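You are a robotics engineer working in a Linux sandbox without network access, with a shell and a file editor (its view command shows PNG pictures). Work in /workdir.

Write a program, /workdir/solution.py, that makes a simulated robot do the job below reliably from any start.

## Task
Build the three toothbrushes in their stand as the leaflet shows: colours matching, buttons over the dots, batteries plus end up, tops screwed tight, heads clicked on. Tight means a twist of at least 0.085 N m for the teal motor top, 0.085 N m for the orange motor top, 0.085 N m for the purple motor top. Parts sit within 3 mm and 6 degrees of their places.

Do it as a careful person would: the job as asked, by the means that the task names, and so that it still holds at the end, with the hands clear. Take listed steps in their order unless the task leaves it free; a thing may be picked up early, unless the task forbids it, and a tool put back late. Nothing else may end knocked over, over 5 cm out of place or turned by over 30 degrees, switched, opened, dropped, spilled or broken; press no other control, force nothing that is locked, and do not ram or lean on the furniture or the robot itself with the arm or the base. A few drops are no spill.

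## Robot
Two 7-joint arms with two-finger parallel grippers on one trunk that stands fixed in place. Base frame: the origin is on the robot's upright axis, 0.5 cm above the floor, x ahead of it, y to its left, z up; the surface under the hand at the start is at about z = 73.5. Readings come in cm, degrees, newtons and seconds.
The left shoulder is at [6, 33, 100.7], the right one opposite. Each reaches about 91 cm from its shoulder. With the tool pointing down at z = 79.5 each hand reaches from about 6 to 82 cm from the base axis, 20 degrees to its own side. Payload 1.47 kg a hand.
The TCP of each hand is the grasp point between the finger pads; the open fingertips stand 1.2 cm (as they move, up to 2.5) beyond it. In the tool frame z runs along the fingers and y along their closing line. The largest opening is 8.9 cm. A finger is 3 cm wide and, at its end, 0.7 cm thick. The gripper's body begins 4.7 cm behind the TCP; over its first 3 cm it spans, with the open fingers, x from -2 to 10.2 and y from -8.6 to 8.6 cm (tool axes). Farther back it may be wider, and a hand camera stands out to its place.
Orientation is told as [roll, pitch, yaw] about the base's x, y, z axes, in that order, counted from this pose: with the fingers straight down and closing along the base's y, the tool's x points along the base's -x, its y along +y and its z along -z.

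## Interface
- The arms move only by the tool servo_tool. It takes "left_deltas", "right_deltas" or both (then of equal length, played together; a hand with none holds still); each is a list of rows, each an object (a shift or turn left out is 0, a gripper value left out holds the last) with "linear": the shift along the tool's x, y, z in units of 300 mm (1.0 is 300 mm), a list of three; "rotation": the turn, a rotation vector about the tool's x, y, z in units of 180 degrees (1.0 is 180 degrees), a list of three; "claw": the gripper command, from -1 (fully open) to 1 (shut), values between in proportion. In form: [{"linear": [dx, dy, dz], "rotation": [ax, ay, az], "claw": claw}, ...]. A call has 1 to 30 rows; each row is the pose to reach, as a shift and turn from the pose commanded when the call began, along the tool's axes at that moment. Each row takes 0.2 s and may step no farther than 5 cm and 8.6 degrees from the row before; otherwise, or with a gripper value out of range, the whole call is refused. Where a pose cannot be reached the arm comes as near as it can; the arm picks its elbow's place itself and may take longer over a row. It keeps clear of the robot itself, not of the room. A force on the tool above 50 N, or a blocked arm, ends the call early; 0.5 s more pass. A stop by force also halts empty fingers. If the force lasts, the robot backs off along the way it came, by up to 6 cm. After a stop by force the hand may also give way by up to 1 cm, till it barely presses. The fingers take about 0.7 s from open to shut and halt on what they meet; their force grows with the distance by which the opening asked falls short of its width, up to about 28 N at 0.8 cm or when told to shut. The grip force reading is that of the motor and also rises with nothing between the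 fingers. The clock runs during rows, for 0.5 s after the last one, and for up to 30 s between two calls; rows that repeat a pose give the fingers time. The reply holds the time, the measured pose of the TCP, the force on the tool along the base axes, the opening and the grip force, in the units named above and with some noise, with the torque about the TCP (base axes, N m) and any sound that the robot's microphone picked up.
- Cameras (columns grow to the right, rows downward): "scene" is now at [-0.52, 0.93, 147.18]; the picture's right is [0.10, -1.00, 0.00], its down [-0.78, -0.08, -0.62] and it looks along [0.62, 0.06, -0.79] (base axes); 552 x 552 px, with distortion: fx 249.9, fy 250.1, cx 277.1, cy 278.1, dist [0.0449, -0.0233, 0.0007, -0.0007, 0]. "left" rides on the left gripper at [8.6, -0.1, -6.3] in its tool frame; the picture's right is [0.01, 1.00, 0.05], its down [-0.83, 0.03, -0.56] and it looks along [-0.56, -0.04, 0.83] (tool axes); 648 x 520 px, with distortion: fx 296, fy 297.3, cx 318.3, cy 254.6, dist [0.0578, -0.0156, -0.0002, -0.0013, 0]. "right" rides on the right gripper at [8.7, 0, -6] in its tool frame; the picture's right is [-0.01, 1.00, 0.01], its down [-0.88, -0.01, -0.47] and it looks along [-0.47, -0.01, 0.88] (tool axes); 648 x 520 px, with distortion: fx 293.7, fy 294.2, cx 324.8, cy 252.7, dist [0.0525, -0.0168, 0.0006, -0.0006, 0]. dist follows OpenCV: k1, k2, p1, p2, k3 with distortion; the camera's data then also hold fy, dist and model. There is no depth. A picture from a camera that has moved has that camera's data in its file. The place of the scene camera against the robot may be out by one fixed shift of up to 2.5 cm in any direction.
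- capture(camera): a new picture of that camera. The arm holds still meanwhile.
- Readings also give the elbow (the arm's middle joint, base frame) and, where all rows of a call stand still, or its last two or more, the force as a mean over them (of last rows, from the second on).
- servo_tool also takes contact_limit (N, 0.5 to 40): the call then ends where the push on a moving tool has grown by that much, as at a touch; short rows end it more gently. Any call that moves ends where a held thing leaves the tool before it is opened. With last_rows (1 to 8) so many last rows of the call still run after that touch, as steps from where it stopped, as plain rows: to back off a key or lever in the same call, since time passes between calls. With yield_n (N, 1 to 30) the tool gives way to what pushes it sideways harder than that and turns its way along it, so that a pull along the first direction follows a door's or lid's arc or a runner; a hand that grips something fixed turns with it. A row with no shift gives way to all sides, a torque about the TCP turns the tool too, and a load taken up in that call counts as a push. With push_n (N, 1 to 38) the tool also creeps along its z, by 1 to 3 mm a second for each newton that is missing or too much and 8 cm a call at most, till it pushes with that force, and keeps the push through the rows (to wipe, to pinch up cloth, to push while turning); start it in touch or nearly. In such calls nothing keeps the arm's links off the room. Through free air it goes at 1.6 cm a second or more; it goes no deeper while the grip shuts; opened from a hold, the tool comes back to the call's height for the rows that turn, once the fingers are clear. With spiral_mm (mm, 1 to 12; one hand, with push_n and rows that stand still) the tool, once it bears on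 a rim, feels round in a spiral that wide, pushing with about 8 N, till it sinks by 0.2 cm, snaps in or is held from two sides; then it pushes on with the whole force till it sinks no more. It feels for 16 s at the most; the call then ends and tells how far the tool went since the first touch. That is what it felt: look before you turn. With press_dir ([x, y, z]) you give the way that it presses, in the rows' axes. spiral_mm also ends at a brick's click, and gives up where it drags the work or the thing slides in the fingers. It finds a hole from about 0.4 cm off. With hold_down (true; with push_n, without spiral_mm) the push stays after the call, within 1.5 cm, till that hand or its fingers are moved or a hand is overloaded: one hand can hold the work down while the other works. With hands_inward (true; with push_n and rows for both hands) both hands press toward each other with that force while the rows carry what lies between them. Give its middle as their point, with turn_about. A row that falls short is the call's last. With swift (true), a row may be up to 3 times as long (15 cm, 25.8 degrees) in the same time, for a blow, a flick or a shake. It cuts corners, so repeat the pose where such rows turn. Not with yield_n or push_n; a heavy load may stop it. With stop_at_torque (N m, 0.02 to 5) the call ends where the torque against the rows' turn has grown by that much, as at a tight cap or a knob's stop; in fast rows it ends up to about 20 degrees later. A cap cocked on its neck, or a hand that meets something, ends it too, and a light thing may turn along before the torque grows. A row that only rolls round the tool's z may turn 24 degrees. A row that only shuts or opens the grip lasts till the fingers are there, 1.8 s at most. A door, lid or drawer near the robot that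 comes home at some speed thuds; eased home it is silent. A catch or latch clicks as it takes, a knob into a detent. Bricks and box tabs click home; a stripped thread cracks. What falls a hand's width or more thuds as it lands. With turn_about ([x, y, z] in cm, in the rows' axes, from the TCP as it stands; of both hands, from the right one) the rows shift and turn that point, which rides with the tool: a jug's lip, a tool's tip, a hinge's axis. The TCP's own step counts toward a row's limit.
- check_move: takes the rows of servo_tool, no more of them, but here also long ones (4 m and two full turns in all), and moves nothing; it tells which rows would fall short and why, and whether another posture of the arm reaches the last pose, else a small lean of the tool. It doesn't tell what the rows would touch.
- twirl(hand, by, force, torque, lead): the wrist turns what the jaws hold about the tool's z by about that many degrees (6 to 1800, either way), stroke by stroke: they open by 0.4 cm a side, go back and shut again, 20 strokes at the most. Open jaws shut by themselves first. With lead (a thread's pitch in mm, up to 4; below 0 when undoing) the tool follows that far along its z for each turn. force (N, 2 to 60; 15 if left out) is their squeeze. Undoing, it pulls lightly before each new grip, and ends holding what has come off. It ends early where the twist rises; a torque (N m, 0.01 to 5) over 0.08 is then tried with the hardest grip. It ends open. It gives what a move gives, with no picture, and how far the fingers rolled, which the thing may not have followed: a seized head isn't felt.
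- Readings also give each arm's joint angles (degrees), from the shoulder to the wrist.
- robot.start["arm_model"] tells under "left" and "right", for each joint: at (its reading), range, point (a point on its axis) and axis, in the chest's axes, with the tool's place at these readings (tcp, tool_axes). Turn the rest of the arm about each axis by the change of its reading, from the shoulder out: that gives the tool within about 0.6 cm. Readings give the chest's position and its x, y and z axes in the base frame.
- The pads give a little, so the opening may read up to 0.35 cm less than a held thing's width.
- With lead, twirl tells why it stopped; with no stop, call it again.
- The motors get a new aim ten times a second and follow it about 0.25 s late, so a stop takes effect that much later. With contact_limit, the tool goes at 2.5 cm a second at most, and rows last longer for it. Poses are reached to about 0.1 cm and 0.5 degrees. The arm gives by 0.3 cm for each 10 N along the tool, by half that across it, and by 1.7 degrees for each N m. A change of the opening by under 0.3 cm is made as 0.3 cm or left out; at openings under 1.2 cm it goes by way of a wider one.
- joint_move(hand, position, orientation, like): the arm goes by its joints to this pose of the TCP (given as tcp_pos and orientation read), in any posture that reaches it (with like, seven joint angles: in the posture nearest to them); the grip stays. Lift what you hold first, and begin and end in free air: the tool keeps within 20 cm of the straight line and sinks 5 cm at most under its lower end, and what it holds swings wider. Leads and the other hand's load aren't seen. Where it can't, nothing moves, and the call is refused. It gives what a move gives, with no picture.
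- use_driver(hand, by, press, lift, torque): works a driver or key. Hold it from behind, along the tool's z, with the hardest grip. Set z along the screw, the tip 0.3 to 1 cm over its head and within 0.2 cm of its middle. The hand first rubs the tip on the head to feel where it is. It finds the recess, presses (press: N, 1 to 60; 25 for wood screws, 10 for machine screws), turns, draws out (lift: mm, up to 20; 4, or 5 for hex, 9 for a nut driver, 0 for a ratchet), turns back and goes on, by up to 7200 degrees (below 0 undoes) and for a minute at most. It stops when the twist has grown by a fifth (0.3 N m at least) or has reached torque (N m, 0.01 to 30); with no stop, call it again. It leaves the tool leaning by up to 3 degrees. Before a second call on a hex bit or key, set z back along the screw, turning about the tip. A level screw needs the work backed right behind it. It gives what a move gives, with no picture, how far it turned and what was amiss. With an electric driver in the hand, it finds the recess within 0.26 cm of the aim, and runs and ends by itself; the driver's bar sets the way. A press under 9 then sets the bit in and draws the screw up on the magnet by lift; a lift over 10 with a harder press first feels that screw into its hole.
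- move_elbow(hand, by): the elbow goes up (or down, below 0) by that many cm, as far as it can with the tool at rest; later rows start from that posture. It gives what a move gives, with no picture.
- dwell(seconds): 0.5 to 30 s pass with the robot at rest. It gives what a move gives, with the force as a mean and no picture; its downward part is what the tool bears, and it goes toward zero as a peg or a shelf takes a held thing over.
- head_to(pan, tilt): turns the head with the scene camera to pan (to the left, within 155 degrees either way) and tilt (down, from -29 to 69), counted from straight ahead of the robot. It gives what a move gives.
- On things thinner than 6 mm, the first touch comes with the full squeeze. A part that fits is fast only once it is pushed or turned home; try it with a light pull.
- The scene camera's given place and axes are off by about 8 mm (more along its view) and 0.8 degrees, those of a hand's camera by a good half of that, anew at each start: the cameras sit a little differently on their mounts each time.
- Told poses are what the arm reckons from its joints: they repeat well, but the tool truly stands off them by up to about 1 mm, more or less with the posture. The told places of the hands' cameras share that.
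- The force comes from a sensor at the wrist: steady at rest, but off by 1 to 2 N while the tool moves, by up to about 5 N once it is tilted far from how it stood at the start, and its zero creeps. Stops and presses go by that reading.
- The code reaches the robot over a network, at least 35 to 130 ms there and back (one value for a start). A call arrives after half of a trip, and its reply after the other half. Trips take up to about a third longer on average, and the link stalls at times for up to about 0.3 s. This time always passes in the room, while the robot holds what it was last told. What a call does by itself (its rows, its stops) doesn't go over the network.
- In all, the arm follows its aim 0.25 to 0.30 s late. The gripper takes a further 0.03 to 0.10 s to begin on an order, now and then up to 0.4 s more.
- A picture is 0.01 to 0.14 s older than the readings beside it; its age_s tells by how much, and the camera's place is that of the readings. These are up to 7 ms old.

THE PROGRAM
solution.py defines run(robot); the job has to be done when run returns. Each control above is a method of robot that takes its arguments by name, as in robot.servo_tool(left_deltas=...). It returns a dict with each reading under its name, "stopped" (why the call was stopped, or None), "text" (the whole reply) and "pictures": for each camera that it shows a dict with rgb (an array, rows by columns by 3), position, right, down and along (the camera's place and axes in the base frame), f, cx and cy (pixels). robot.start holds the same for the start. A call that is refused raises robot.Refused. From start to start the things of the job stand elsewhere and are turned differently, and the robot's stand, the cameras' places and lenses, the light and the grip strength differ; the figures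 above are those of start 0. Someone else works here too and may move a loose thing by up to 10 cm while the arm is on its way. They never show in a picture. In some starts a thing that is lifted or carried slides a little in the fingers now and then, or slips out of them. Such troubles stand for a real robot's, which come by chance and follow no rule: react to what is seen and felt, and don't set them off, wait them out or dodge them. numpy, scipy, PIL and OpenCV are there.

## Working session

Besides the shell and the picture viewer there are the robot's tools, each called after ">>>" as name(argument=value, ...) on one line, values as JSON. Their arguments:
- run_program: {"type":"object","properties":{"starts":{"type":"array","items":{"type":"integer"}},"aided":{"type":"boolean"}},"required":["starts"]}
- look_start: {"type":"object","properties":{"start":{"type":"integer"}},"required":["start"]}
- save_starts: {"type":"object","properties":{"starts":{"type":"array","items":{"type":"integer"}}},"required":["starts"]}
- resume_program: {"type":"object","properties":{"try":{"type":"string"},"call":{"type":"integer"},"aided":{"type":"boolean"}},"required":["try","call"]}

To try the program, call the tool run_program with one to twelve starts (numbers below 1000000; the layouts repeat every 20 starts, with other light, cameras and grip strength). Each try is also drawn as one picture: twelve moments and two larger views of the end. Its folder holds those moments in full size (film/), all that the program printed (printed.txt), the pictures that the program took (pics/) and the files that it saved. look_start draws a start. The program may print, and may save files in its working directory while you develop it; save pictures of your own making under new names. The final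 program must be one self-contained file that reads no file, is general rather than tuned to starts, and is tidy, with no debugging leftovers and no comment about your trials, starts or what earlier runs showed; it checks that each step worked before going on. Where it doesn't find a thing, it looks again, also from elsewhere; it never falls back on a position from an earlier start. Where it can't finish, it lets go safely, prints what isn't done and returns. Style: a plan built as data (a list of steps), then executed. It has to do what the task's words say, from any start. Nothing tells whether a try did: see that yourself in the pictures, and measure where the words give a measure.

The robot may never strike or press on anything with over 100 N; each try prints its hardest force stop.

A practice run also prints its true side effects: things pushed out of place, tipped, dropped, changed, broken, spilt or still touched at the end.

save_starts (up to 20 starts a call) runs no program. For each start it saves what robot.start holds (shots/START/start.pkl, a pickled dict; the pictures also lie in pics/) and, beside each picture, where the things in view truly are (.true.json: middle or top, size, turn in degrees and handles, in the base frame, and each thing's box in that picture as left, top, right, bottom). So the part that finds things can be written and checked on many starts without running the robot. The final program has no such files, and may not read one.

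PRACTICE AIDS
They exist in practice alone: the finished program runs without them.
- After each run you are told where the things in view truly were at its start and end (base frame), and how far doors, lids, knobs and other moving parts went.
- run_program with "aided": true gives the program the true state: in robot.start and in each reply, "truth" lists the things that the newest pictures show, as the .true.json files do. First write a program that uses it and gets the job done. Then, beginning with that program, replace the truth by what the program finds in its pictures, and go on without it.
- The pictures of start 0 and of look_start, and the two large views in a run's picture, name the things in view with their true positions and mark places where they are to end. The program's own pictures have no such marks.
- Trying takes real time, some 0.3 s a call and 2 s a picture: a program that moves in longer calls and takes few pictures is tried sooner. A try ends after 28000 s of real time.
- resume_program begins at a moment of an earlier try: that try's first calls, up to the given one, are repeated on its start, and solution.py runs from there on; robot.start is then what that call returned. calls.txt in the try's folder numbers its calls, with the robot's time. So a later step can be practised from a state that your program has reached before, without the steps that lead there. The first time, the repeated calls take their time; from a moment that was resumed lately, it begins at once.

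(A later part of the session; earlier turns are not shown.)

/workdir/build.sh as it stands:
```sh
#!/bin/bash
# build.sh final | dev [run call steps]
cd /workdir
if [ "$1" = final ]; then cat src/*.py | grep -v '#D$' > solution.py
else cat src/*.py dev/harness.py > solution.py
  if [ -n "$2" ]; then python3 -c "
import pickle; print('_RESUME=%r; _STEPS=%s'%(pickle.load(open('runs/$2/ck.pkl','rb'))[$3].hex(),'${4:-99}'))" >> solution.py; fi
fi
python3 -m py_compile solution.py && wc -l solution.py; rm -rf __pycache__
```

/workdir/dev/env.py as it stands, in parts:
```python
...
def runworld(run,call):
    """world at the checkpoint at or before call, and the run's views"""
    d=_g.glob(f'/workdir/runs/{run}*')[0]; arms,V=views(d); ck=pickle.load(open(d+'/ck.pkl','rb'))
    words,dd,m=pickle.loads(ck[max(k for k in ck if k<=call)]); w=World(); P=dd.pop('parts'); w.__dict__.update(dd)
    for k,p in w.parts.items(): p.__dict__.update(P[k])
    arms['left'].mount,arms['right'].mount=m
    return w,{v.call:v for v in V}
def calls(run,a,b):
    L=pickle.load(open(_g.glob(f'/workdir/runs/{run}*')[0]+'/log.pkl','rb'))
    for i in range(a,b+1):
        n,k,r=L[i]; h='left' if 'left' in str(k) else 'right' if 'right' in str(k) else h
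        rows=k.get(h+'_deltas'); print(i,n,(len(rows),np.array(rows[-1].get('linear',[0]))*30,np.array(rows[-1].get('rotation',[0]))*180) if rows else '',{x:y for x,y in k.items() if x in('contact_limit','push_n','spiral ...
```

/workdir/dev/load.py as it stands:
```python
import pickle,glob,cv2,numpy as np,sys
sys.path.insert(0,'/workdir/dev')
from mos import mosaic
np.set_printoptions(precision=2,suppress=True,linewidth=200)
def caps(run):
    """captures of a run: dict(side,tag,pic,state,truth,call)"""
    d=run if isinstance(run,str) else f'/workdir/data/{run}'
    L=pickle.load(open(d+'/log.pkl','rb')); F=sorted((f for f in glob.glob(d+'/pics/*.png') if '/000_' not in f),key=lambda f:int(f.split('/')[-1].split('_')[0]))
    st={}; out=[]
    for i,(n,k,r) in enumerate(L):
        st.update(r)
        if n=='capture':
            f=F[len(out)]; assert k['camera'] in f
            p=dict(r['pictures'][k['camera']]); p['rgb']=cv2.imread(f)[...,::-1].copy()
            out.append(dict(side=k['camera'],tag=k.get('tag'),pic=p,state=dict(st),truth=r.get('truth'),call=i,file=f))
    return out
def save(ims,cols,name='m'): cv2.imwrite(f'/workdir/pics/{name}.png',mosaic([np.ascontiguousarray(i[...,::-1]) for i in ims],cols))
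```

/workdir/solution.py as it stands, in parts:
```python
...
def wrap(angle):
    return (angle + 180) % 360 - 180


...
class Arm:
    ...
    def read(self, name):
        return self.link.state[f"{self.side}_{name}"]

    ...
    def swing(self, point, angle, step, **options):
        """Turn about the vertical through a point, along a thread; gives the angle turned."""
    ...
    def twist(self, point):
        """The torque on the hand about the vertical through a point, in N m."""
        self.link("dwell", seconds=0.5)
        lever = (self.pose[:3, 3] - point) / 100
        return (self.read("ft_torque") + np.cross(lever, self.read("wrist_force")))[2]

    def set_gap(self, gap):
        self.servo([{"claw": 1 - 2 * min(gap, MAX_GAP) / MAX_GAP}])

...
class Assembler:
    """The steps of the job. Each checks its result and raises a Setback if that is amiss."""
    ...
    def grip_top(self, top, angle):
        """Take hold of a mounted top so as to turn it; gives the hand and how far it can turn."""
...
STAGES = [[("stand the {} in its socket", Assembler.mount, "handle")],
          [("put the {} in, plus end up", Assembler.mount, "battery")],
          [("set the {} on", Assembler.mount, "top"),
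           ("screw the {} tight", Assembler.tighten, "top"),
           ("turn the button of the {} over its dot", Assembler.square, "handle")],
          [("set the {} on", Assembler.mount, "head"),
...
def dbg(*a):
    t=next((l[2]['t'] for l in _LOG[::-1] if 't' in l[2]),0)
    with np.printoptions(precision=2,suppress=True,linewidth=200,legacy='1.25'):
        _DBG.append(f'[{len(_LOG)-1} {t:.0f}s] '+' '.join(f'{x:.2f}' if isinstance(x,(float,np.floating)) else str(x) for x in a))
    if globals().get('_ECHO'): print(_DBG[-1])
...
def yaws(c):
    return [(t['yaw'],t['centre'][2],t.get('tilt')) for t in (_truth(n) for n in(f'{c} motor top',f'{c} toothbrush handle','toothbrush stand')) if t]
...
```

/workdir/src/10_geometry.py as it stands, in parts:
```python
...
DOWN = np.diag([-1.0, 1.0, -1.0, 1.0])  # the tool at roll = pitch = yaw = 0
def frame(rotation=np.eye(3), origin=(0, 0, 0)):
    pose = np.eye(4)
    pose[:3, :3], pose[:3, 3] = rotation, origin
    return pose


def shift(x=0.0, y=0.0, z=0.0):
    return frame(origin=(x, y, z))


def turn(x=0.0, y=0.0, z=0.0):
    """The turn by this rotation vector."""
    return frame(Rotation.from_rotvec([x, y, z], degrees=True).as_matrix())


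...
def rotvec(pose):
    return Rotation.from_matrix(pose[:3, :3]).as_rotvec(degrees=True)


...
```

```bash
cd /workdir && python3 - <<'E'
import pickle
L=pickle.load(open('runs/020_start10/log.pkl','rb'))
for i in (380,381,382,383,384,385,386):
    n,k,r=L[i]
    print(i,n,{a:b for a,b in k.items() if 'deltas' not in a}, r.get('stopped'), [ (t['name'],t['yaw'],t['centre']) for t in r.get('truth',[]) if 'purple' in t['name'] and 'head' not in t['name']])
print(L[386][2].keys())
print([t for t in L[386][2]['truth'] if 'purple' in t['name']])
E
```

```text
380 dwell {'seconds': 0.5} None [('purple toothbrush handle', 52.0, [46.3, -2.8, 79.3]), ('purple motor top', -1.0, [46.2, -2.7, 84.8])]
381 servo_tool {'turn_about': [-0.28306509140431046, 0.04532120435641751, 2.0576504508753715]} None [('purple toothbrush handle', 50.0, [46.3, -2.8, 79.3]), ('purple motor top', -3.0, [46.2, -2.7, 84.8])]
382 dwell {'seconds': 0.5} None [('purple toothbrush handle', 50.0, [46.3, -2.8, 79.3]), ('purple motor top', -3.0, [46.2, -2.7, 84.8])]
383 servo_tool {'turn_about': [-0.2814022795503561, 0.052415290024587335, 2.0577100451616275]} None [('purple toothbrush handle', 48.0, [46.3, -2.8, 79.3]), ('purple motor top', -5.0, [46.2, -2.7, 84.8])]
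384 dwell {'seconds': 0.5} None [('purple toothbrush handle', 48.0, [46.3, -2.8, 79.3]), ('purple motor top', -5.0, [46.2, -2.7, 84.8])]
385 servo_tool {'turn_about': [-0.2878606567606923, 0.050038408508980226, 2.057566463704802]} None [('purple toothbrush handle', 47.0, [46.3, -2.8, 79.3]), ('purple motor top', -6.0, [46.3, -2.7, 84.8])]
386 dwell {'seconds': 0.5} None [('purple toothbrush handle', 47.0, [46.3, -2.8, 79.3]), ('purple motor top', -7.0, [46.3, -2.7, 84.8])]
dict_keys(['stopped', 't', 'left_tcp_pos', 'left_orientation', 'left_wrist_force', 'left_mean force', 'left_ft_torque', 'left_finger_gap', 'left_grip_force', 'left_joint angles', 'left_elbow', 'right_tcp_pos', 'right_orientation', 'right_wrist_force', 'right_mean force', 'right_ft_torque', 'right_finger_gap', 'right_grip_force', 'right_joint angles', 'right_elbow', 'chest position', 'chest axes', 'head pan, tilt', 'truth', 'pictures'])
[{'name': 'purple toothbrush handle', 'centre': [46.3, -2.8, 79.3], 'size': [2.4, 2.4, 7.2], 'yaw': 47.0, 'tilt': 1, 'foot_top_z': [75.7, 82.9]}, {'name': 'purple motor top', 'centre': [46.3, -2.7, 84.8], 'size': [2.5, 2.5, 5.3], 'yaw': -7.0, 'tilt': 1, 'foot_top_z': [82.1, 87.5]}, {'name': 'purple brush head', 'centre': [60.6, -24.1, 78.7], 'size': [1.3, 1.7, 6.7], 'yaw': -117.0, 'tilt': 0, 'foot_top_z': [75.3, 82.0]}]
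```

```bash
cd /workdir && mkdir -p exp && cat > exp/t1.py <<'E'
def _t(self, top):
    arm, sweep, axis = self.grip_top(top, -150)
    for _ in range(3):
        arm.swing(axis,-150,8); arm.set_gap(arm.gap+1); arm.swing(axis,150,8); arm.set_gap(0)
    rest=arm.twist(axis); t=0
    def log(tag):
        tw=arm.twist(axis)-rest; y=yaws(top.colour)
        dbg(tag,t,round(tw*1000),arm.read('wrist_force'),y[0][0],y[1][0],'rel',wrap(y[0][0]-y[1][0])); return tw
    t+=arm.swing(axis,-15,3)
    while log('fwd')<0.125 and t>-70: t+=arm.swing(axis,-1.5,.75)
    arm.link('dwell',seconds=2); log('hold')
    for _ in range(16):
        t+=arm.swing(axis,1.5,.75); log('back')
    while log('fwd')<0.25 and t>-70: t+=arm.swing(axis,-2,1)
    arm.set_gap(arm.gap+1); log('open'); arm.set_gap(0); log('shut')
    for _ in range(25):
        t+=arm.swing(axis,3,1); log('back')
    arm.set_gap(4)
Assembler.tighten=_t; STAGES[2][1]=("screw the {} tight", _t, "top")
E
./build.sh dev 020_start10 335 1 && cat exp/t1.py >> solution.py
```

```text
1634 solution.py
```

>>> resume_program(try="020_start10", call=335, aided=true)

```text
start 10: the program ran to its end; ended at 735 s after 169 calls; force stops 0; side effects: none; picture: runs/021_start10/film.png
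truly, at the start (base frame, cm): toothbrush stand middle [45.6, -10.2, 75.9], turned 72.0 degrees; teal toothbrush handle middle [66.9, 41.2, 77.7], turned -179.0 degrees; toothbrush battery middle [47.1, 29.9, 76.6], turned 7.0 degrees; orange toothbrush handle middle [58.3, 30.7, 77.7], turned -132.0 degrees; toothbrush battery middle [70.6, 6.2, 76.6], turned -152.0 degrees; purple toothbrush handle middle [62.0, 5.2, 77.7], turned -145.0 degrees; toothbrush battery middle [68.2, 10.8, 76.6], turned -18.0 degrees; teal motor top middle [58.1, -10.8, 75.3], turned 70.0 degrees; teal brush head middle [56.0, -34.2, 78.7], turned -126.0 degrees; orange motor top middle [32.6, -18.4, 75.3], turned 91.0 degrees; orange brush head middle [57.0, -28.7, 78.7], turned -127.0 degrees; purple motor top middle [60.2, -5.3, 75.3], turned -8.0 degrees; purple brush head middle [60.6, -24.1, 78.7], turned -117.0 degrees; peg block middle [56.9, -29.9, 75.4], turned -115.0 degrees; battery block middle [65.0, 21.5, 75.0], turned -139.0 degrees
truly, at the end (base frame, cm): toothbrush stand middle [44.5, -9.9, 75.9], turned 73.0 degrees; teal toothbrush handle middle [42.0, -16.7, 79.3], turned 74.0 degrees; toothbrush battery middle [44.2, -9.8, 81.6], turned 6.0 degrees; orange toothbrush handle middle [44.1, -9.8, 79.3], turned 76.0 degrees; toothbrush battery middle [42.0, -16.7, 81.6], turned -152.0 degrees; purple toothbrush handle middle [46.3, -2.8, 79.3], turned 90.0 degrees; toothbrush battery middle [46.3, -2.8, 81.6], turned 5.0 degrees; teal motor top middle [58.1, -10.8, 75.3], turned 70.0 degrees; teal brush head middle [56.0, -34.2, 78.7], turned -126.0 degrees; orange motor top middle [32.6, -18.4, 75.3], turned 91.0 degrees; orange brush head middle [57.0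, -28.7, 78.7], turned -127.0 degrees; purple motor top middle [46.3, -2.8, 84.8], turned 68.0 degrees; purple brush head middle [60.6, -24.1, 78.7], turned -117.0 degrees; peg block middle [56.9, -29.9, 75.4], turned -115.0 degrees; battery block middle [65.0, 21.5, 75.0], turned -139.0 degrees; leaflet middle [88.1, 5.1, 87.4], turned -86.0 degrees
```

```bash
cd /workdir && cut -c1-120 runs/021_start10/dbg.txt
```

```text
[0 530s] == screw the purple brush's top tight cpu 1
[0 530s] stroke right 0 150 0.00
[5 536s] confirm purple brush's top 1 0.62 moved [ 0.01  0.02 -0.  ] [-0.05  0.03 -0.07] ERR[-0.    0.01 -0.09] tilt 0.3
[8 541s] gap purple brush's top 2.39 2.47 27.80
[23 577s] fwd -15.10 55 [0.9, -2.3, 1.4] 16.00 55.00 rel -39.00
[25 579s] fwd -16.51 68 [0.5, -1.3, 1.1] 15.00 55.00 rel -40.00
[27 582s] fwd -17.91 85 [1.0, -2.5, 1.0] 13.00 54.00 rel -41.00
[29 584s] fwd -19.30 80 [0.8, -0.7, 1.2] 12.00 53.00 rel -41.00
[31 586s] fwd -20.90 84 [1.2, -2.5, 0.9] 10.00 53.00 rel -43.00
[33 588s] fwd -22.41 83 [1.3, -2.8, 1.0] 9.00 52.00 rel -43.00
[35 590s] fwd -23.80 97 [0.9, -1.8, 1.0] 7.00 52.00 rel -45.00
[37 592s] fwd -25.40 106 [1.1, -2.0, 0.8] 6.00 51.00 rel -45.00
[39 594s] fwd -26.80 98 [0.7, -1.5, 0.7] 4.00 51.00 rel -47.00
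[41 596s] fwd -28.21 97 [0.4, -1.9, 1.0] 3.00 50.00 rel -47.00
[43 598s] fwd -29.91 96 [0.7, -2.1, 0.9] 1.00 49.00 rel -48.00
[45 600s] fwd -31.31 94 [1.0, -2.8, 1.0] 0.00 48.00 rel -48.00
[47 602s] fwd -32.71 117 [1.0, -1.9, 0.8] -2.00 48.00 rel -50.00
[49 604s] fwd -34.11 134 [0.4, -2.8, 1.1] -3.00 48.00 rel -51.00
[51 608s] hold -34.11 115 [0.4, -2.6, 1.1] -3.00 48.00 rel -51.00
[53 610s] back -32.91 97 [0.8, -1.6, 0.6] -2.00 49.00 rel -51.00
[55 612s] back -31.51 107 [0.9, -1.6, 0.8] 0.00 51.00 rel -51.00
[57 614s] back -30.31 89 [1.1, -1.1, 0.2] 1.00 52.00 rel -51.00
[59 616s] back -28.71 77 [1.0, -1.6, 0.6] 3.00 53.00 rel -50.00
[61 619s] back -27.01 57 [0.7, -1.7, 0.8] 4.00 55.00 rel -51.00
[63 621s] back -25.71 41 [0.7, -0.2, 0.8] 6.00 56.00 rel -50.00
[65 623s] back -24.42 30 [0.5, -0.8, 0.7] 7.00 58.00 rel -51.00
[67 625s] back -22.62 1 [0.7, -0.4, 0.9] 9.00 59.00 rel -50.00
[69 627s] back -21.42 2 [0.4, -0.1, 0.4] 10.00 61.00 rel -51.00
[71 629s] back -19.62 12 [0.2, 0.0, 0.6] 12.00 62.00 rel -50.00
[73 631s] back -18.42 1 [1.3, -0.2, 0.4] 13.00 64.00 rel -51.00
[75 633s] back -16.72 1 [0.5, -0.2, 0.8] 14.00 65.00 rel -51.00
[77 635s] back -15.11 12 [0.6, 0.1, 0.7] 16.00 67.00 rel -51.00
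[79 637s] back -13.81 1 [0.6, -0.3, 1.0] 17.00 68.00 rel -51.00
[81 639s] back -12.21 1 [0.5, -0.4, 0.7] 19.00 70.00 rel -51.00
[83 641s] back -10.91 2 [0.2, -0.2, 0.5] 20.00 71.00 rel -51.00
[84 642s] fwd -10.91 1 [0.4, -0.3, 0.6] 20.00 71.00 rel -51.00
[86 644s] fwd -12.71 10 [0.6, -0.7, 1.0] 18.00 69.00 rel -51.00
[88 646s] fwd -14.41 0 [0.4, -0.7, 0.8] 17.00 68.00 rel -51.00
[90 649s] fwd -16.81 0 [0.5, -0.8, 0.6] 14.00 65.00 rel -51.00
[92 651s] fwd -18.52 1 [0.4, -0.3, 0.8] 13.00 63.00 rel -50.00
[94 653s] fwd -20.61 2 [0.3, -0.2, 0.7] 11.00 61.00 rel -50.00
[96 655s] fwd -22.71 10 [0.9, -0.8, 0.8] 8.00 59.00 rel -51.00
[98 657s] fwd -24.31 31 [0.7, -0.3, 0.9] 7.00 58.00 rel -51.00
[100 659s] fwd -26.61 55 [1.0, -2.6, 1.1] 4.00 55.00 rel -51.00
[102 661s] fwd -28.41 79 [0.9, -0.9, 0.9] 3.00 54.00 rel -51.00
[104 663s] fwd -30.41 76 [0.9, -2.1, 1.1] 1.00 53.00 rel -52.00
[106 665s] fwd -32.21 90 [0.5, -0.8, 0.9] -1.00 52.00 rel -53.00
[108 667s] fwd -33.81 101 [0.6, -0.3, 1.0] -3.00 50.00 rel -53.00
[110 669s] fwd -35.81 124 [0.7, -2.5, 1.5] -5.00 48.00 rel -53.00
[112 671s] fwd -37.51 226 [0.6, -2.1, 1.1] -7.00 46.00 rel -53.00
[114 674s] fwd -39.11 320 [0.3, -0.7, 1.0] -8.00 45.00 rel -53.00
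[116 676s] open -39.11 2 [0.3, -0.4, 1.0] -5.00 48.00 rel -53.00
[118 678s] shut -39.11 102 [0.5, -0.2, 0.9] -5.00 48.00 rel -53.00
[120 680s] back -36.41 98 [0.0, -2.4, 1.3] -2.00 51.00 rel -53.00
[122 682s] back -33.41 77 [-1.4, -2.5, 1.6] 1.00 54.00 rel -53.00
[124 685s] back -30.61 28 [0.4, -2.1, 1.4] 4.00 57.00 rel -53.00
[126 687s] back -27.40 12 [-0.5, -0.6, 1.1] 7.00 60.00 rel -53.00
[128 689s] back -24.41 -8 [0.2, -0.3, 1.0] 10.00 63.00 rel -53.00
[130 691s] back -21.51 2 [0.1, -0.1, 1.6] 13.00 66.00 rel -53.00
[132 694s] back -18.40 2 [0.4, -0.1, 1.4] 16.00 69.00 rel -53.00
[134 696s] back -15.40 1 [0.2, -0.3, 1.2] 19.00 72.00 rel -53.00
[136 698s] back -12.40 12 [-0.1, -0.2, 0.9] 22.00 75.00 rel -53.00
[138 700s] back -9.30 2 [0.0, -0.1, 1.1] 25.00 78.00 rel -53.00
[140 703s] back -6.40 -9 [0.0, -0.8, 1.2] 28.00 80.00 rel -52.00
[142 705s] back -3.30 1 [0.3, -0.4, 0.6] 31.00 83.00 rel -52.00
[144 707s] back -0.40 -8 [0.0, -0.2, 1.2] 33.00 86.00 rel -53.00
[146 710s] back 2.70 -48 [-0.1, -0.1, 1.5] 36.00 89.00 rel -53.00
[148 712s] back 5.70 -70 [0.1, -1.6, 1.0] 39.00 92.00 rel -53.00
[150 714s] back 8.89 -79 [0.2, -0.4, 0.9] 43.00 93.00 rel -50.00
[152 716s] back 11.70 -97 [-0.1, 0.2, 1.1] 45.00 94.00 rel -49.00
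[154 719s] back 14.50 -89 [0.2, -0.4, 1.1] 48.00 95.00 rel -47.00
[156 721s] back 17.70 -87 [-0.5, -0.2, 1.3] 51.00 96.00 rel -45.00
[158 723s] back 20.80 -108 [-0.1, -0.2, 1.0] 55.00 96.00 rel -41.00
[160 725s] back 23.70 -97 [-0.2, -0.1, 1.1] 57.00 96.00 rel -39.00
[162 728s] back 26.70 -98 [-0.2, -1.2, 0.9] 60.00 96.00 rel -36.00
[164 730s] back 29.40 -67 [-0.4, -0.4, 1.0] 63.00 95.00 rel -32.00
[166 732s] back 32.90 -27 [-0.3, 0.0, 1.3] 67.00 93.00 rel -26.00
[168 734s] back 35.80 -8 [0.0, -0.6, 0.9] 69.00 91.00 rel -22.00
[169 736s] real s 421.22 cpu 2.26
```

```bash
cd /workdir && python3 - <<'E'
import pickle
L=pickle.load(open('runs/020_start10/log.pkl','rb'))
for i in (344,362,363,364,385,386,387,388,389,390):
    n,k,r=L[i]
    print(i,n,r.get('stopped'),r['right_ft_torque'],r['right_wrist_force'],r['right_orientation'], [ (t['yaw'],t['centre']) for t in r.get('truth',[]) if 'purple' in t['name'] and 'head' not in t['name']])
E
cd dev; python3 -c "
from env import *
np.set_printoptions(precision=2,suppress=True)
calls('020',140,148); calls('020',247,255); calls('020',102,108)"
```

```text
344 dwell None [0.07, 0.11, 0.01] [0.6, -0.3, 0.9] [0.0, 0.0, -137.1] [(70.0, [46.3, -2.8, 79.3]), (118.0, [46.2, -2.8, 85.0])]
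362 dwell None [0.11, 0.1, 0.01] [1.4, -0.7, 1.9] [0.1, 1.1, -137.0] [(61.0, [46.2, -2.8, 79.3]), (32.0, [46.2, -2.7, 84.8])]
363 servo_tool stopped in row 3 (right hand): the torque grew by the amount asked; the commanded pose is now the measured one [0.1, 0.04, 0.01] [0.8, -0.6, 2.3] [0.2, 1.1, -143.1] [(61.0, [46.2, -2.8, 79.3]), (26.0, [46.2, -2.7, 84.8])]
364 dwell None [0.11, 0.09, 0.01] [0.7, -0.5, 1.4] [0.2, 1.1, -143.1] [(61.0, [46.2, -2.8, 79.3]), (26.0, [46.2, -2.7, 84.8])]
385 servo_tool None [0.05, 0.05, 0.26] [0.7, -0.8, 0.7] [0.2, 1.3, -175.4] [(47.0, [46.3, -2.8, 79.3]), (-6.0, [46.3, -2.7, 84.8])]
386 dwell None [0.08, 0.03, 0.2] [0.6, -1.0, 0.9] [0.2, 1.3, -175.6] [(47.0, [46.3, -2.8, 79.3]), (-7.0, [46.3, -2.7, 84.8])]
387 servo_tool None [0.07, 0.06, 0.05] [0.3, -0.2, 0.8] [0.0, 1.1, -159.7] [(56.0, [46.3, -2.8, 79.3]), (9.0, [46.2, -2.8, 84.8])]
388 servo_tool None [0.04, 0.01, 0.01] [0.1, -0.2, 0.7] [0.0, 1.1, -159.7] [(57.0, [46.3, -2.8, 79.3]), (11.0, [46.3, -2.8, 84.8])]
389 servo_tool None [0.08, 0.05, 0.01] [0.3, -0.5, 0.4] [0.0, 1.2, -159.7] [(58.0, [46.3, -2.9, 79.3]), (11.0, [46.3, -2.8, 84.8])]
390 joint_move None [0.05, 0.1, 0.0] [0.7, -0.3, 0.7] [0.0, 0.2, 127.0] [(58.0, [46.3, -2.9, 79.3]), (11.0, [46.3, -2.8, 84.8])]
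140 joint_move  {} [[45.14, -9.98, 85.64], [-0.2, -0.1, 72.1], [-0.6, 0.4, 0.7]] 210.0  
141 dwell  {} [[45.13, -9.97, 85.65], [-0.2, -0.1, 72.1], [-0.2, 0.4, 0.5]] 211.1  
142 capture  {} [None, None, None] None  
143 servo_tool (3, array([ 0.1 , -0.01,  1.37]), array([-0.01, -0.53,  0.27])) {'contact_limit': 6} [[45.19, -10.15, 84.29], [0.0, -0.6, 71.5], [-0.5, 0.7, 0.3]] 212.4  
144 servo_tool (19, array([0.03, 0.01, 2.83]), array([0., 0., 0.])) {'contact_limit': 5} [[45.16, -10.11, 83.34], [0.0, -0.6, 71.5], [-0.9, 0.8, 0.0]] 214.9 stopped in row 10 (left hand): the force on the tool changed by as much as was asked; the commanded pose now lies on the row's line, as far along as the tool got 
145 servo_tool (3, array([0, 0, 0]), array([0])) {'push_n': 10, 'spiral_mm': 3} [[44.03, -9.88, 81.68], [-1.1, -0.4, 71.4], [4.8, 1.4, 6.8]] 228.1  
146 servo_tool (1, array([0]), array([0])) {} [[44.03, -9.87, 81.67], [-1.1, -0.4, 71.4], [-0.4, 0.9, 0.3]] 229.5  
147 servo_tool (6, array([-0.04, -0.11, -5.5 ]), array([0., 0., 0.])) {} [[43.56, -9.91, 86.56], [0.1, -0.5, 71.4], [-0.5, 0.6, 0.3]] 231.3  
148 joint_move  {} [[46.11, -11.16, 86.46], [-0.1, -0.1, 132.6], [-0.4, 0.5, 0.4]] 234.5  
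247 joint_move  {} [[44.27, -9.63, 90.66], [-0.1, -0.1, -137.0], [-0.1, 0.7, 0.3]] 384.3  
248 dwell  {} [[44.26, -9.63, 90.66], [-0.2, -0.1, -137.0], [-0.2, 0.8, 0.3]] 385.4  
249 capture  {} [None, None, None] None  
250 servo_tool (3, array([-0.21,  0.09,  1.29]), array([0., 0., 0.])) {'contact_limit': 6} [[44.05, -10.01, 89.44], [-0.1, -0.1, -137.0], [0.2, 0.9, 0.7]] 387.4  
251 servo_tool (27, array([0.01, 0.01, 3.94]), array([0., 0., 0.])) {'contact_limit': 5} [[44.06, -10.07, 88.75], [-0.2, -0.1, -137.0], [-0.6, 0.8, 1.3]] 389.7 stopped in row 9 (left hand): the force on the tool changed by as much as was asked; the commanded pose now lies on the row's line, as far along as the tool got 
252 servo_tool (3, array([0, 0, 0]), array([0])) {'push_n': 10, 'spiral_mm': 3} [[44.16, -9.78, 85.38], [-0.2, 1.5, -136.9], [-0.1, 0.3, 1.7]] 405.4 stopped in row 3 (left hand): it sank and bears again, or is held from two sides; the commanded pose is now the measured one 
253 servo_tool (1, array([0]), array([0])) {} [[44.15, -9.77, 85.37], [-0.2, 1.5, -136.9], [-0.2, 0.5, 0.8]] 406.8  
254 servo_tool (6, array([ 0.14, -0.02, -5.5 ]), array([0., 0., 0.])) {} [[44.2, -9.76, 90.87], [-0.1, 1.5, -136.9], [-0.1, 1.1, 0.6]] 408.6  
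255 joint_move  {} [[45.39, -10.81, 87.81], [-0.1, -0.2, 131.8], [0.0, 0.8, 0.9]] 412.3  
102 joint_move  {} [[47.56, -3.17, 85.62], [-0.1, 0.0, 71.8], [-0.7, 0.5, 0.2]] 150.5  
103 dwell  {} [[47.55, -3.17, 85.64], [-0.1, 0.0, 71.8], [-0.6, 0.6, 0.3]] 151.6  
104 capture  {} [None, None, None] None  
105 servo_tool (3, array([0.17, 0.15, 1.25]), array([-0.39,  2.98,  0.23])) {'contact_limit': 6} [[47.32, -3.26, 84.36], [0.2, 3.2, 71.4], [-0.7, 0.2, 0.1]] 152.9  
106 servo_tool (19, array([-0.15, -0.01,  2.83]), array([0., 0., 0.])) {'contact_limit': 5} [[47.34, -3.28, 83.57], [0.1, 3.2, 71.4], [-0.6, 0.4, 0.8]] 155.3 stopped in row 9 (left hand): the force on the tool changed by as much as was asked; the commanded pose now lies on the row's line, as far along as the tool got 
107 servo_tool (3, array([0, 0, 0]), array([0])) {'push_n': 10, 'spiral_mm': 3} [[47.54, -2.89, 81.65], [0.3, 2.0, 71.0], [0.0, 0.3, 1.1]] 162.2 stopped in row 3 (left hand): it sank and bears again, or is held from two sides; the commanded pose is now the measured one 
108 servo_tool (1, array([0]), array([0])) {} [[47.53, -2.89, 81.63], [0.3, 2.0, 71.0], [-0.5, 0.6, 0.4]] 163.2  
```

```bash
cd /workdir/dev && cat > /tmp/s.py <<'E'
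from env import *
np.set_printoptions(precision=2,suppress=True,linewidth=200)
L=pickle.load(open('/workdir/runs/020_start10/log.pkl','rb'))
def P(pos,o): return frame(Rotation.from_euler('xyz',o,degrees=True).as_matrix(),pos)@DOWN
A={};B={}
for i,(n,k,r) in enumerate(L):
    if i<78 or i>335: continue
    if n=='joint_move':
        h=k['hand']; A[h]=P(k['position'],k['orientation']); B[h]=P(r[h+'_tcp_pos'],r[h+'_orientation'])
        j=(i,(B[h]-A[h])[:3,3],rotvec(B[h]@inv(A[h])))
    elif n=='servo_tool':
        h='left' if 'left_deltas' in k else 'right'; row=k[h+'_deltas'][-1]
        M=P(r[h+'_tcp_pos'],r[h+'_orientation'])
        if h not in A: continue
        if 'linear' not in row: continue
        D=shift(*np.array(row['linear'])*30)@turn(*np.array(row.get('rotation',[0,0,0]))*180)
        c=(A[h]@D-A[h])[:3,3]
        A[h]=A[h]@D;B[h]=B[h]@D
        if r['stopped'] or 'push_n' in k: A[h]=B[h]=M; continue
        if j: print('   jm',*j); j=None
        print(i,h,'cmd',c,'A',(M-A[h])[:3,3],rotvec(M@inv(A[h])),'B',(M-B[h])[:3,3],rotvec(M@inv(B[h])),k.get('contact_limit'))
E
python3 /tmp/s.py 2>&1 | head -70 || true; PYTHONPATH=. python3 /tmp/s.py | head -60
```

```text
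Traceback (most recent call last):
  File "/tmp/s.py", line 1, in <module>
    from env import *
ModuleNotFoundError: No module named 'env'Traceback (most recent call last):
  File "/tmp/s.py", line 1, in <module>
    from env import *
  File "/workdir/dev/env.py", line 1, in <module>
    from load import *
  File "/workdir/dev/load.py", line 1, in <module>
    import pickle,glob,cv2,numpy as np,sys
ModuleNotFoundError: No module named 'cv2'
```

```bash
cd /workdir/dev && cat > /workdir/py <<'E'
#!/bin/bash
cd /workdir/dev; OMP_NUM_THREADS=1 PYTHONPATH=$PYTHONPATH:/workdir/dev exec python3 "$@"
E
chmod +x /workdir/py; /workdir/py /tmp/s.py | head -52
```

```text
   jm 90 [0.05 0.01 0.06] [ 0.  0. -0.]
93 left cmd [-0.05  0.02 -0.6 ] A [ 0.02 -0.02  0.02] [ 0.   0.  -0.2] B [-0.03 -0.03 -0.04] [ 0.   0.  -0.2] None
94 left cmd [ 0.    0.   -5.95] A [ 0.05  0.   -0.03] [ 0.   0.  -0.1] B [-0.   -0.01 -0.1 ] [ 0.   0.  -0.1] 6
98 left cmd [0.  0.  6.5] A [ 0.02  0.03 -0.06] [ 0.08  0.06 -0.1 ] B [-0.03  0.02 -0.13] [ 0.08  0.06 -0.1 ] None
   jm 102 [ 0.07 -0.03 -0.01] [-0.03 -0.09  0.23]
105 left cmd [-0.19 -0.11 -1.25] A [ 0.02 -0.01 -0.02] [-0.26 -0.1   0.06] B [-0.05  0.02 -0.01] [-0.23 -0.01 -0.17] 6
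109 left cmd [-0.   0.   5.5] A [-0.01  0.02  0.01] [-0.03 -0.09  0.  ] B [-0.01  0.02  0.01] [-0.03 -0.09  0.  ] None
   jm 127 [-0.02 -0.02  0.  ] [ 0.01 -0.14  0.07]
130 left cmd [ 0.04  0.03 -0.6 ] A [ 0.06 -0.05 -0.01] [ 0.07 -0.07 -0.03] B [ 0.08 -0.03 -0.01] [ 0.07  0.07 -0.1 ] None
131 left cmd [-0.01 -0.01 -5.91] A [ 0.05 -0.05 -0.02] [ 0.07 -0.07 -0.03] B [ 0.06 -0.03 -0.03] [ 0.07  0.07 -0.1 ] 6
135 left cmd [0.01 0.01 6.5 ] A [0.05 0.01 0.04] [ 0.07 -0.07 -0.03] B [0.07 0.03 0.03] [ 0.07  0.07 -0.1 ] None
   jm 140 [-0.01  0.02  0.01] [ 0.03 -0.22  0.26]
143 left cmd [-0.02 -0.1  -1.37] A [ 0.06 -0.06  0.03] [ 0.07 -0.04 -0.07] B [ 0.06 -0.08  0.02] [ 0.03  0.18 -0.33] 6
147 left cmd [ 0.  -0.   5.5] A [-0.47 -0.03 -0.62] [0.48 1.11 0.01] B [-0.47 -0.03 -0.62] [0.48 1.11 0.01] None
   jm 168 [-0.02  0.01  0.02] [0.1  0.   0.01]
171 left cmd [ 0.05 -0.01 -0.6 ] A [0.05 0.02 0.02] [ 0.1   0.1  -0.09] B [ 0.07  0.01 -0.  ] [-0.   0.1 -0.1] None
172 left cmd [ 0.   -0.01 -5.92] A [ 0.02  0.03 -0.  ] [ 0.1   0.1  -0.09] B [ 0.04  0.01 -0.02] [-0.   0.1 -0.1] 6
176 left cmd [-0.    0.01  6.5 ] A [-0.01 -0.01  0.03] [ 0.1   0.   -0.09] B [ 0.01 -0.02  0.01] [ 0.  -0.  -0.1] None
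   jm 181 [ 0.   -0.02 -0.  ] [ 0.16 -0.15 -0.05]
184 left cmd [-0.17 -0.25 -1.17] A [-0.  0. -0.] [ 0.05 -0.07  0.01] B [-0.01  0.02  0.  ] [-0.11  0.08  0.07] 6
188 left cmd [0.  0.  5.5] A [0.05 0.01 0.  ] [-0. -0. -0.] B [0.05 0.01 0.  ] [-0. -0. -0.] None
   jm 203 [ 0.07  0.01 -0.01] [0.19 0.13 0.01]
206 left cmd [-0.06 -0.01 -0.6 ] A [ 0.02  0.02 -0.  ] [ 0.19  0.13 -0.09] B [-0.05  0.01  0.01] [ 0.  -0.  -0.1] None
207 left cmd [ 0.01 -0.02 -5.91] A [-0.02  0.02 -0.01] [ 0.19  0.13 -0.09] B [-0.08 -0.01  0.01] [ 0.  -0.  -0.1] 6
211 left cmd [-0.01  0.02  6.5 ] A [-0.03 -0.05  0.02] [ 0.19  0.13 -0.09] B [-0.1  -0.06  0.04] [ 0.  -0.  -0.1] None
   jm 214 [-0.04  0.01 -0.  ] [0.19 0.05 0.09]
217 left cmd [ 0.01 -0.07 -1.33] A [0.02 0.01 0.01] [ 0.19  0.05 -0.01] B [0.06 0.   0.02] [-0.  -0.  -0.1] 6
218 left cmd [ 0.   -0.01 -3.94] A [0.04 0.02 0.02] [ 0.19  0.05 -0.01] B [ 0.09 -0.01  0.02] [-0.  -0.  -0.1] 5
220 left cmd [-0.    0.02  5.5 ] A [0.01 0.04 0.06] [ 0.19  0.05 -0.01] B [0.05 0.03 0.06] [-0.  -0.  -0.1] None
   jm 235 [-0.04  0.02 -0.03] [-0.09  0.21 -0.14]
238 left cmd [ 0.09 -0.01 -0.6 ] A [-0.03  0.01  0.04] [-0.09  0.21 -0.24] B [ 0.02 -0.01  0.07] [-0.  -0.  -0.1] None
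239 left cmd [ 0.02  0.01 -5.88] A [ 0.   -0.    0.01] [-0.09  0.21 -0.24] B [ 0.07 -0.02  0.05] [-0.  -0.  -0.1] 6
243 left cmd [-0.02 -0.01  6.5 ] A [-0.01  0.03  0.02] [-0.09  0.21 -0.24] B [0.03 0.   0.06] [-0.  -0.  -0.1] None
   jm 247 [ 0.13  0.17 -0.01] [ 0.    0.14 -0.06]
250 left cmd [-0.09 -0.21 -1.29] A [0.   0.   0.05] [ 0.    0.14 -0.06] B [-0.13 -0.17  0.07] [ 0. -0. -0.] 6
254 left cmd [ 0.  -0.   5.5] A [ 0.04  0.02 -0.01] [-0.07 -0.07 -0.  ] B [ 0.04  0.02 -0.01] [-0.07 -0.07 -0.  ] None
   jm 269 [-0.01  0.09 -0.01] [ 0.1   0.1  -0.02]
272 left cmd [ 0.01 -0.03 -0.6 ] A [ 0.01 -0.01  0.04] [0.1  0.1  0.08] B [ 0.02 -0.1   0.05] [-0.   0.   0.1] None
273 left cmd [ 0.01 -0.01 -5.9 ] A [ 0.01  0.04 -0.01] [0.1  0.1  0.08] B [ 0.03 -0.06 -0.  ] [-0.   0.   0.1] 6
277 left cmd [-0.01  0.01  6.5 ] A [0.01 0.02 0.04] [0.1  0.1  0.08] B [ 0.02 -0.07  0.05] [-0.   0.   0.1] None
   jm 280 [ 0.09  0.02 -0.1 ] [0.   0.1  0.02]
283 left cmd [-0.07  0.   -1.22] A [-0.03 -0.05  0.07] [ 0.    0.   -0.08] B [-0.11 -0.07  0.18] [-0.  -0.1 -0.1] 6
284 left cmd [ 0.    0.   -3.94] A [ 0.06 -0.02  0.  ] [ 0.    0.   -0.08] B [-0.02 -0.04  0.1 ] [-0.  -0.1 -0.1] 5
286 left cmd [0.  0.  5.5] A [-0.01  0.02  0.09] [-0.1   0.    0.02] B [-0.1  -0.    0.19] [-0.1 -0.1  0. ] None
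   jm 304 [-0.07  0.07 -0.1 ] [-0.25  0.01  0.04]
308 right cmd [-0.03 -0.05 -0.6 ] A [-0.01 -0.02 -0.04] [-0.25  0.01  0.04] B [ 0.06 -0.09  0.06] [ 0. -0. -0.] None
309 right cmd [-0.01  0.02 -5.91] A [-0.03 -0.01  0.01] [-0.25  0.01  0.04] B [ 0.04 -0.05  0.1 ] [ 0. -0. -0.] 6
313 right cmd [-0.   -0.03  6.5 ] A [ 0.01  0.01 -0.  ] [-0.15 -0.    0.02] B [ 0.07 -0.06  0.09] [ 0.1  -0.02 -0.02] None
   jm 319 [-0.02  0.04 -0.03] [0.18 0.1  0.04]
322 right cmd [ 0.02  0.05 -1.26] A [-0.04 -0.01 -0.03] [-0.04  0.16 -0.06] B [-0.02 -0.05 -0.01] [-0.22  0.06 -0.09] 6
323 right cmd [ 0.01 -0.   -2.58] A [-0.03  0.03  0.04] [-0.04  0.15 -0.06] B [-0.   -0.03  0.07] [-0.22  0.05 -0.1 ] 5
325 right cmd [-0.02  0.01  5.5 ] A [ 0.05 -0.04 -0.01] [-0.04  0.17 -0.06] B [ 0.07 -0.07  0.02] [-0.22  0.07 -0.09] None
```

```bash
cd /workdir && grep -E "hold|SLID" runs/020_start10/dbg.txt | cut -c1-190; cat > /tmp/s.py <<'E'
from env import *
w,V=runworld('020',78)
save([V[c].rgb[150:520,170:470] for c in (97,104,134,142,175,183,210,216,312,321,432,439) if c in V],6)
print([c for c in V if c>415])
E
./py /tmp/s.py
```

```text
[97 143s] hold purple brush's handle 0.41 0.64 [-0.51 -0.1   0.04] [ 0.28 -2.98 -0.01] nominal ERR[-0.02  0.02 -0.01] yaw -0.3 tilt 0.0/0 seen ERR[-0.33 -0.09 -0.05] yaw -0.3 tilt 3.0/0
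[97 143s] SLID
[100 146s] hold purple brush's handle 0.68 0.61 [0.5  0.02 0.09] [-0.11  4.65 -0.  ] nominal ERR[-0.34 -0.08 -0.09] yaw -0.3 tilt 3.0/0 seen ERR[-0.16  0.03 -0.18] yaw -0.3 tilt 1.7/0
[104 152s] hold purple brush's handle 0.72 0.71 [0.5  0.15 0.18] [-0.76  5.71 -0.02] nominal ERR[ 0.23  0.31 -0.1 ] yaw -0.2 tilt 3.0/0 seen ERR[ 0.1   0.21 -0.28] yaw -0.2 tilt 2.7/0
[134 202s] hold orange brush's handle 0.36 0.63 [-0.   -0.02 -0.05] [-0.19  0.63 -0.01] nominal ERR[ 0.03  0.   -0.  ] yaw -0.6 tilt 0.1/0 seen ERR[-0.02 -0.01  0.05] yaw -0.6 tilt 0.8/0
[134 202s] SLID
[137 205s] hold orange brush's handle 0.58 0.75 [0.05 0.07 0.04] [-0.16  0.08 -0.01] nominal ERR[-0.03  0.07 -0.  ] yaw -0.6 tilt 0.8/0 seen ERR[ 0.04  0.06 -0.04] yaw -0.6 tilt 0.9/0
[142 211s] hold orange brush's handle 0.76 0.81 [0.1  0.01 0.01] [-0.01  0.54 -0.01] nominal ERR[ 0.08  0.06 -0.  ] yaw -0.9 tilt 0.5/0 seen ERR[ 0.05  0.01 -0.01] yaw -0.9 tilt 1.1/0
[175 271s] hold teal brush's handle 0.25 0.78 [-0.64 -0.07  0.12] [-0.14 -3.27 -0.01] nominal ERR[0.02 0.07 0.05] yaw -0.9 tilt 0.1/0 seen ERR[-0.41  0.15 -0.08] yaw -0.9 tilt 3.3/0
[175 271s] SLID
[178 274s] hold teal brush's handle 0.71 0.67 [0.38 0.07 0.27] [-0.67  5.85 -0.01] nominal ERR[-0.36  0.11 -0.18] yaw -0.9 tilt 3.4/0 seen ERR[-0.34  0.08 -0.45] yaw -0.9 tilt 2.6/0
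[183 279s] hold teal brush's handle 0.62 0.73 [ 0.06 -0.    0.07] [ 0.11  1.76 -0.  ] nominal ERR[ 0.2   0.35 -0.17] yaw -1.0 tilt 3.5/0 seen ERR[ 0.21  0.4  -0.23] yaw -1.0 tilt 1.7/0
[210 328s] hold purple brush's battery 0.78 0.81 [ 0.   -0.01 -0.02] [ 0.05 -0.03 -0.  ] nominal ERR[-0.01  0.02 -0.02] tilt 0.2/1 seen ERR[-0.    0.02  0.01] tilt 0.2/1
[213 331s] hold purple brush's battery 0.74 0.77 [-0.   -0.01 -0.01] [ 0.03 -0.12 -0.  ] nominal ERR[-0.02  0.08 -0.01] tilt 0.2/1 seen ERR[-0.01  0.08  0.  ] tilt 0.3/1
[216 334s] hold purple brush's battery 0.87 0.84 [0.   0.   0.05] [ 0.05 -0.2  -0.  ] nominal ERR[-0.01  0.02 -0.02] tilt 0.2/1 seen ERR[-0.02  0.01 -0.07] tilt 0.4/1
[242 378s] hold orange brush's battery 0.83 0.85 [-0.07 -0.    0.02] [ 0.09 -0.18 -0.  ] nominal ERR[0.08 0.04 0.02] tilt 0.2/1 seen ERR[ 0.04  0.   -0.  ] tilt 0.4/1
[245 381s] hold orange brush's battery 0.74 0.93 [-0.07 -0.03 -0.05] [ 0.23 -0.62 -0.  ] nominal ERR[ 0.03  0.06 -0.01] tilt 0.2/1 seen ERR[-0.02  0.04  0.04] tilt 0.9/1
[249 385s] hold orange brush's battery 0.77 0.88 [-0.1   0.01 -0.01] [ 0.1  -0.45 -0.  ] nominal ERR[0.05 0.07 0.04] tilt 0.2/1 seen ERR[-0.    0.01  0.05] tilt 0.6/1
[276 443s] hold teal brush's battery 0.76 0.75 [ 0.01 -0.   -0.02] [ 0.03 -0.19 -0.  ] nominal ERR[ 0.02  0.01 -0.01] tilt 0.1/1 seen ERR[0.   0.   0.01] tilt 0.1/1
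[279 446s] hold teal brush's battery 0.79 0.87 [ 0.   -0.02 -0.07] [ 0.13 -0.31 -0.  ] nominal ERR[0.02 0.11 0.01] tilt 0.1/1 seen ERR[0.01 0.09 0.08] tilt 0.2/1
[282 450s] hold teal brush's battery 0.78 0.91 [-0.02 -0.01 -0.04] [ 0.1   0.14 -0.  ] nominal ERR[ 0.01  0.05 -0.03] tilt 0.0/1 seen ERR[0.03 0.04 0.01] tilt 0.2/1
[312 500s] hold purple brush's top 0.72 0.80 [ 0.01  0.02 -0.13] [-0.03 -3.24  0.04] nominal ERR[-0.07  0.    0.03] tilt 98.3/99 seen ERR[-0.06 -0.02  0.01] tilt 101.4/99
[315 503s] hold purple brush's top 0.69 0.68 [ 0.03 -0.   -0.07] [ 0.01 -1.3   0.14] nominal ERR[-0.15 -0.02 -0.01] tilt 98.3/99 seen ERR[-0.12 -0.03 -0.01] tilt 99.5/99
[321 510s] hold purple brush's top 0.46 0.52 [ 0.05  0.01 -0.02] [-0.02 -0.86  0.02] nominal ERR[-0.05  0.07 -0.14] tilt 0.2/1 seen ERR[-0.06  0.04 -0.09] tilt 1.0/1
[431 688s] hold orange brush's top 0.73 0.84 [-0.06 -0.01 -0.06] [ 0.03 -1.38  0.11] nominal ERR[-0.   -0.12 -0.03] tilt 98.1/99 seen ERR[-0.   -0.16 -0.01] tilt 99.5/99
[434 691s] hold orange brush's top 0.47 0.56 [-0.03  0.01 -0.06] [-0.   -0.32  0.03] nominal ERR[-0.03 -0.13 -0.06] tilt 98.1/99 seen ERR[-0.02 -0.14 -0.  ] tilt 98.4/99
[439 698s] hold orange brush's top 0.39 0.63 [-0.13  0.01 -0.05] [ 0.02 -1.74  0.11] nominal ERR[-0.03  0.01 -0.08] tilt 0.1/1 seen ERR[-0.02  0.02 -0.19] tilt 1.8/1
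[419, 422, 426, 431, 434, 439]
```

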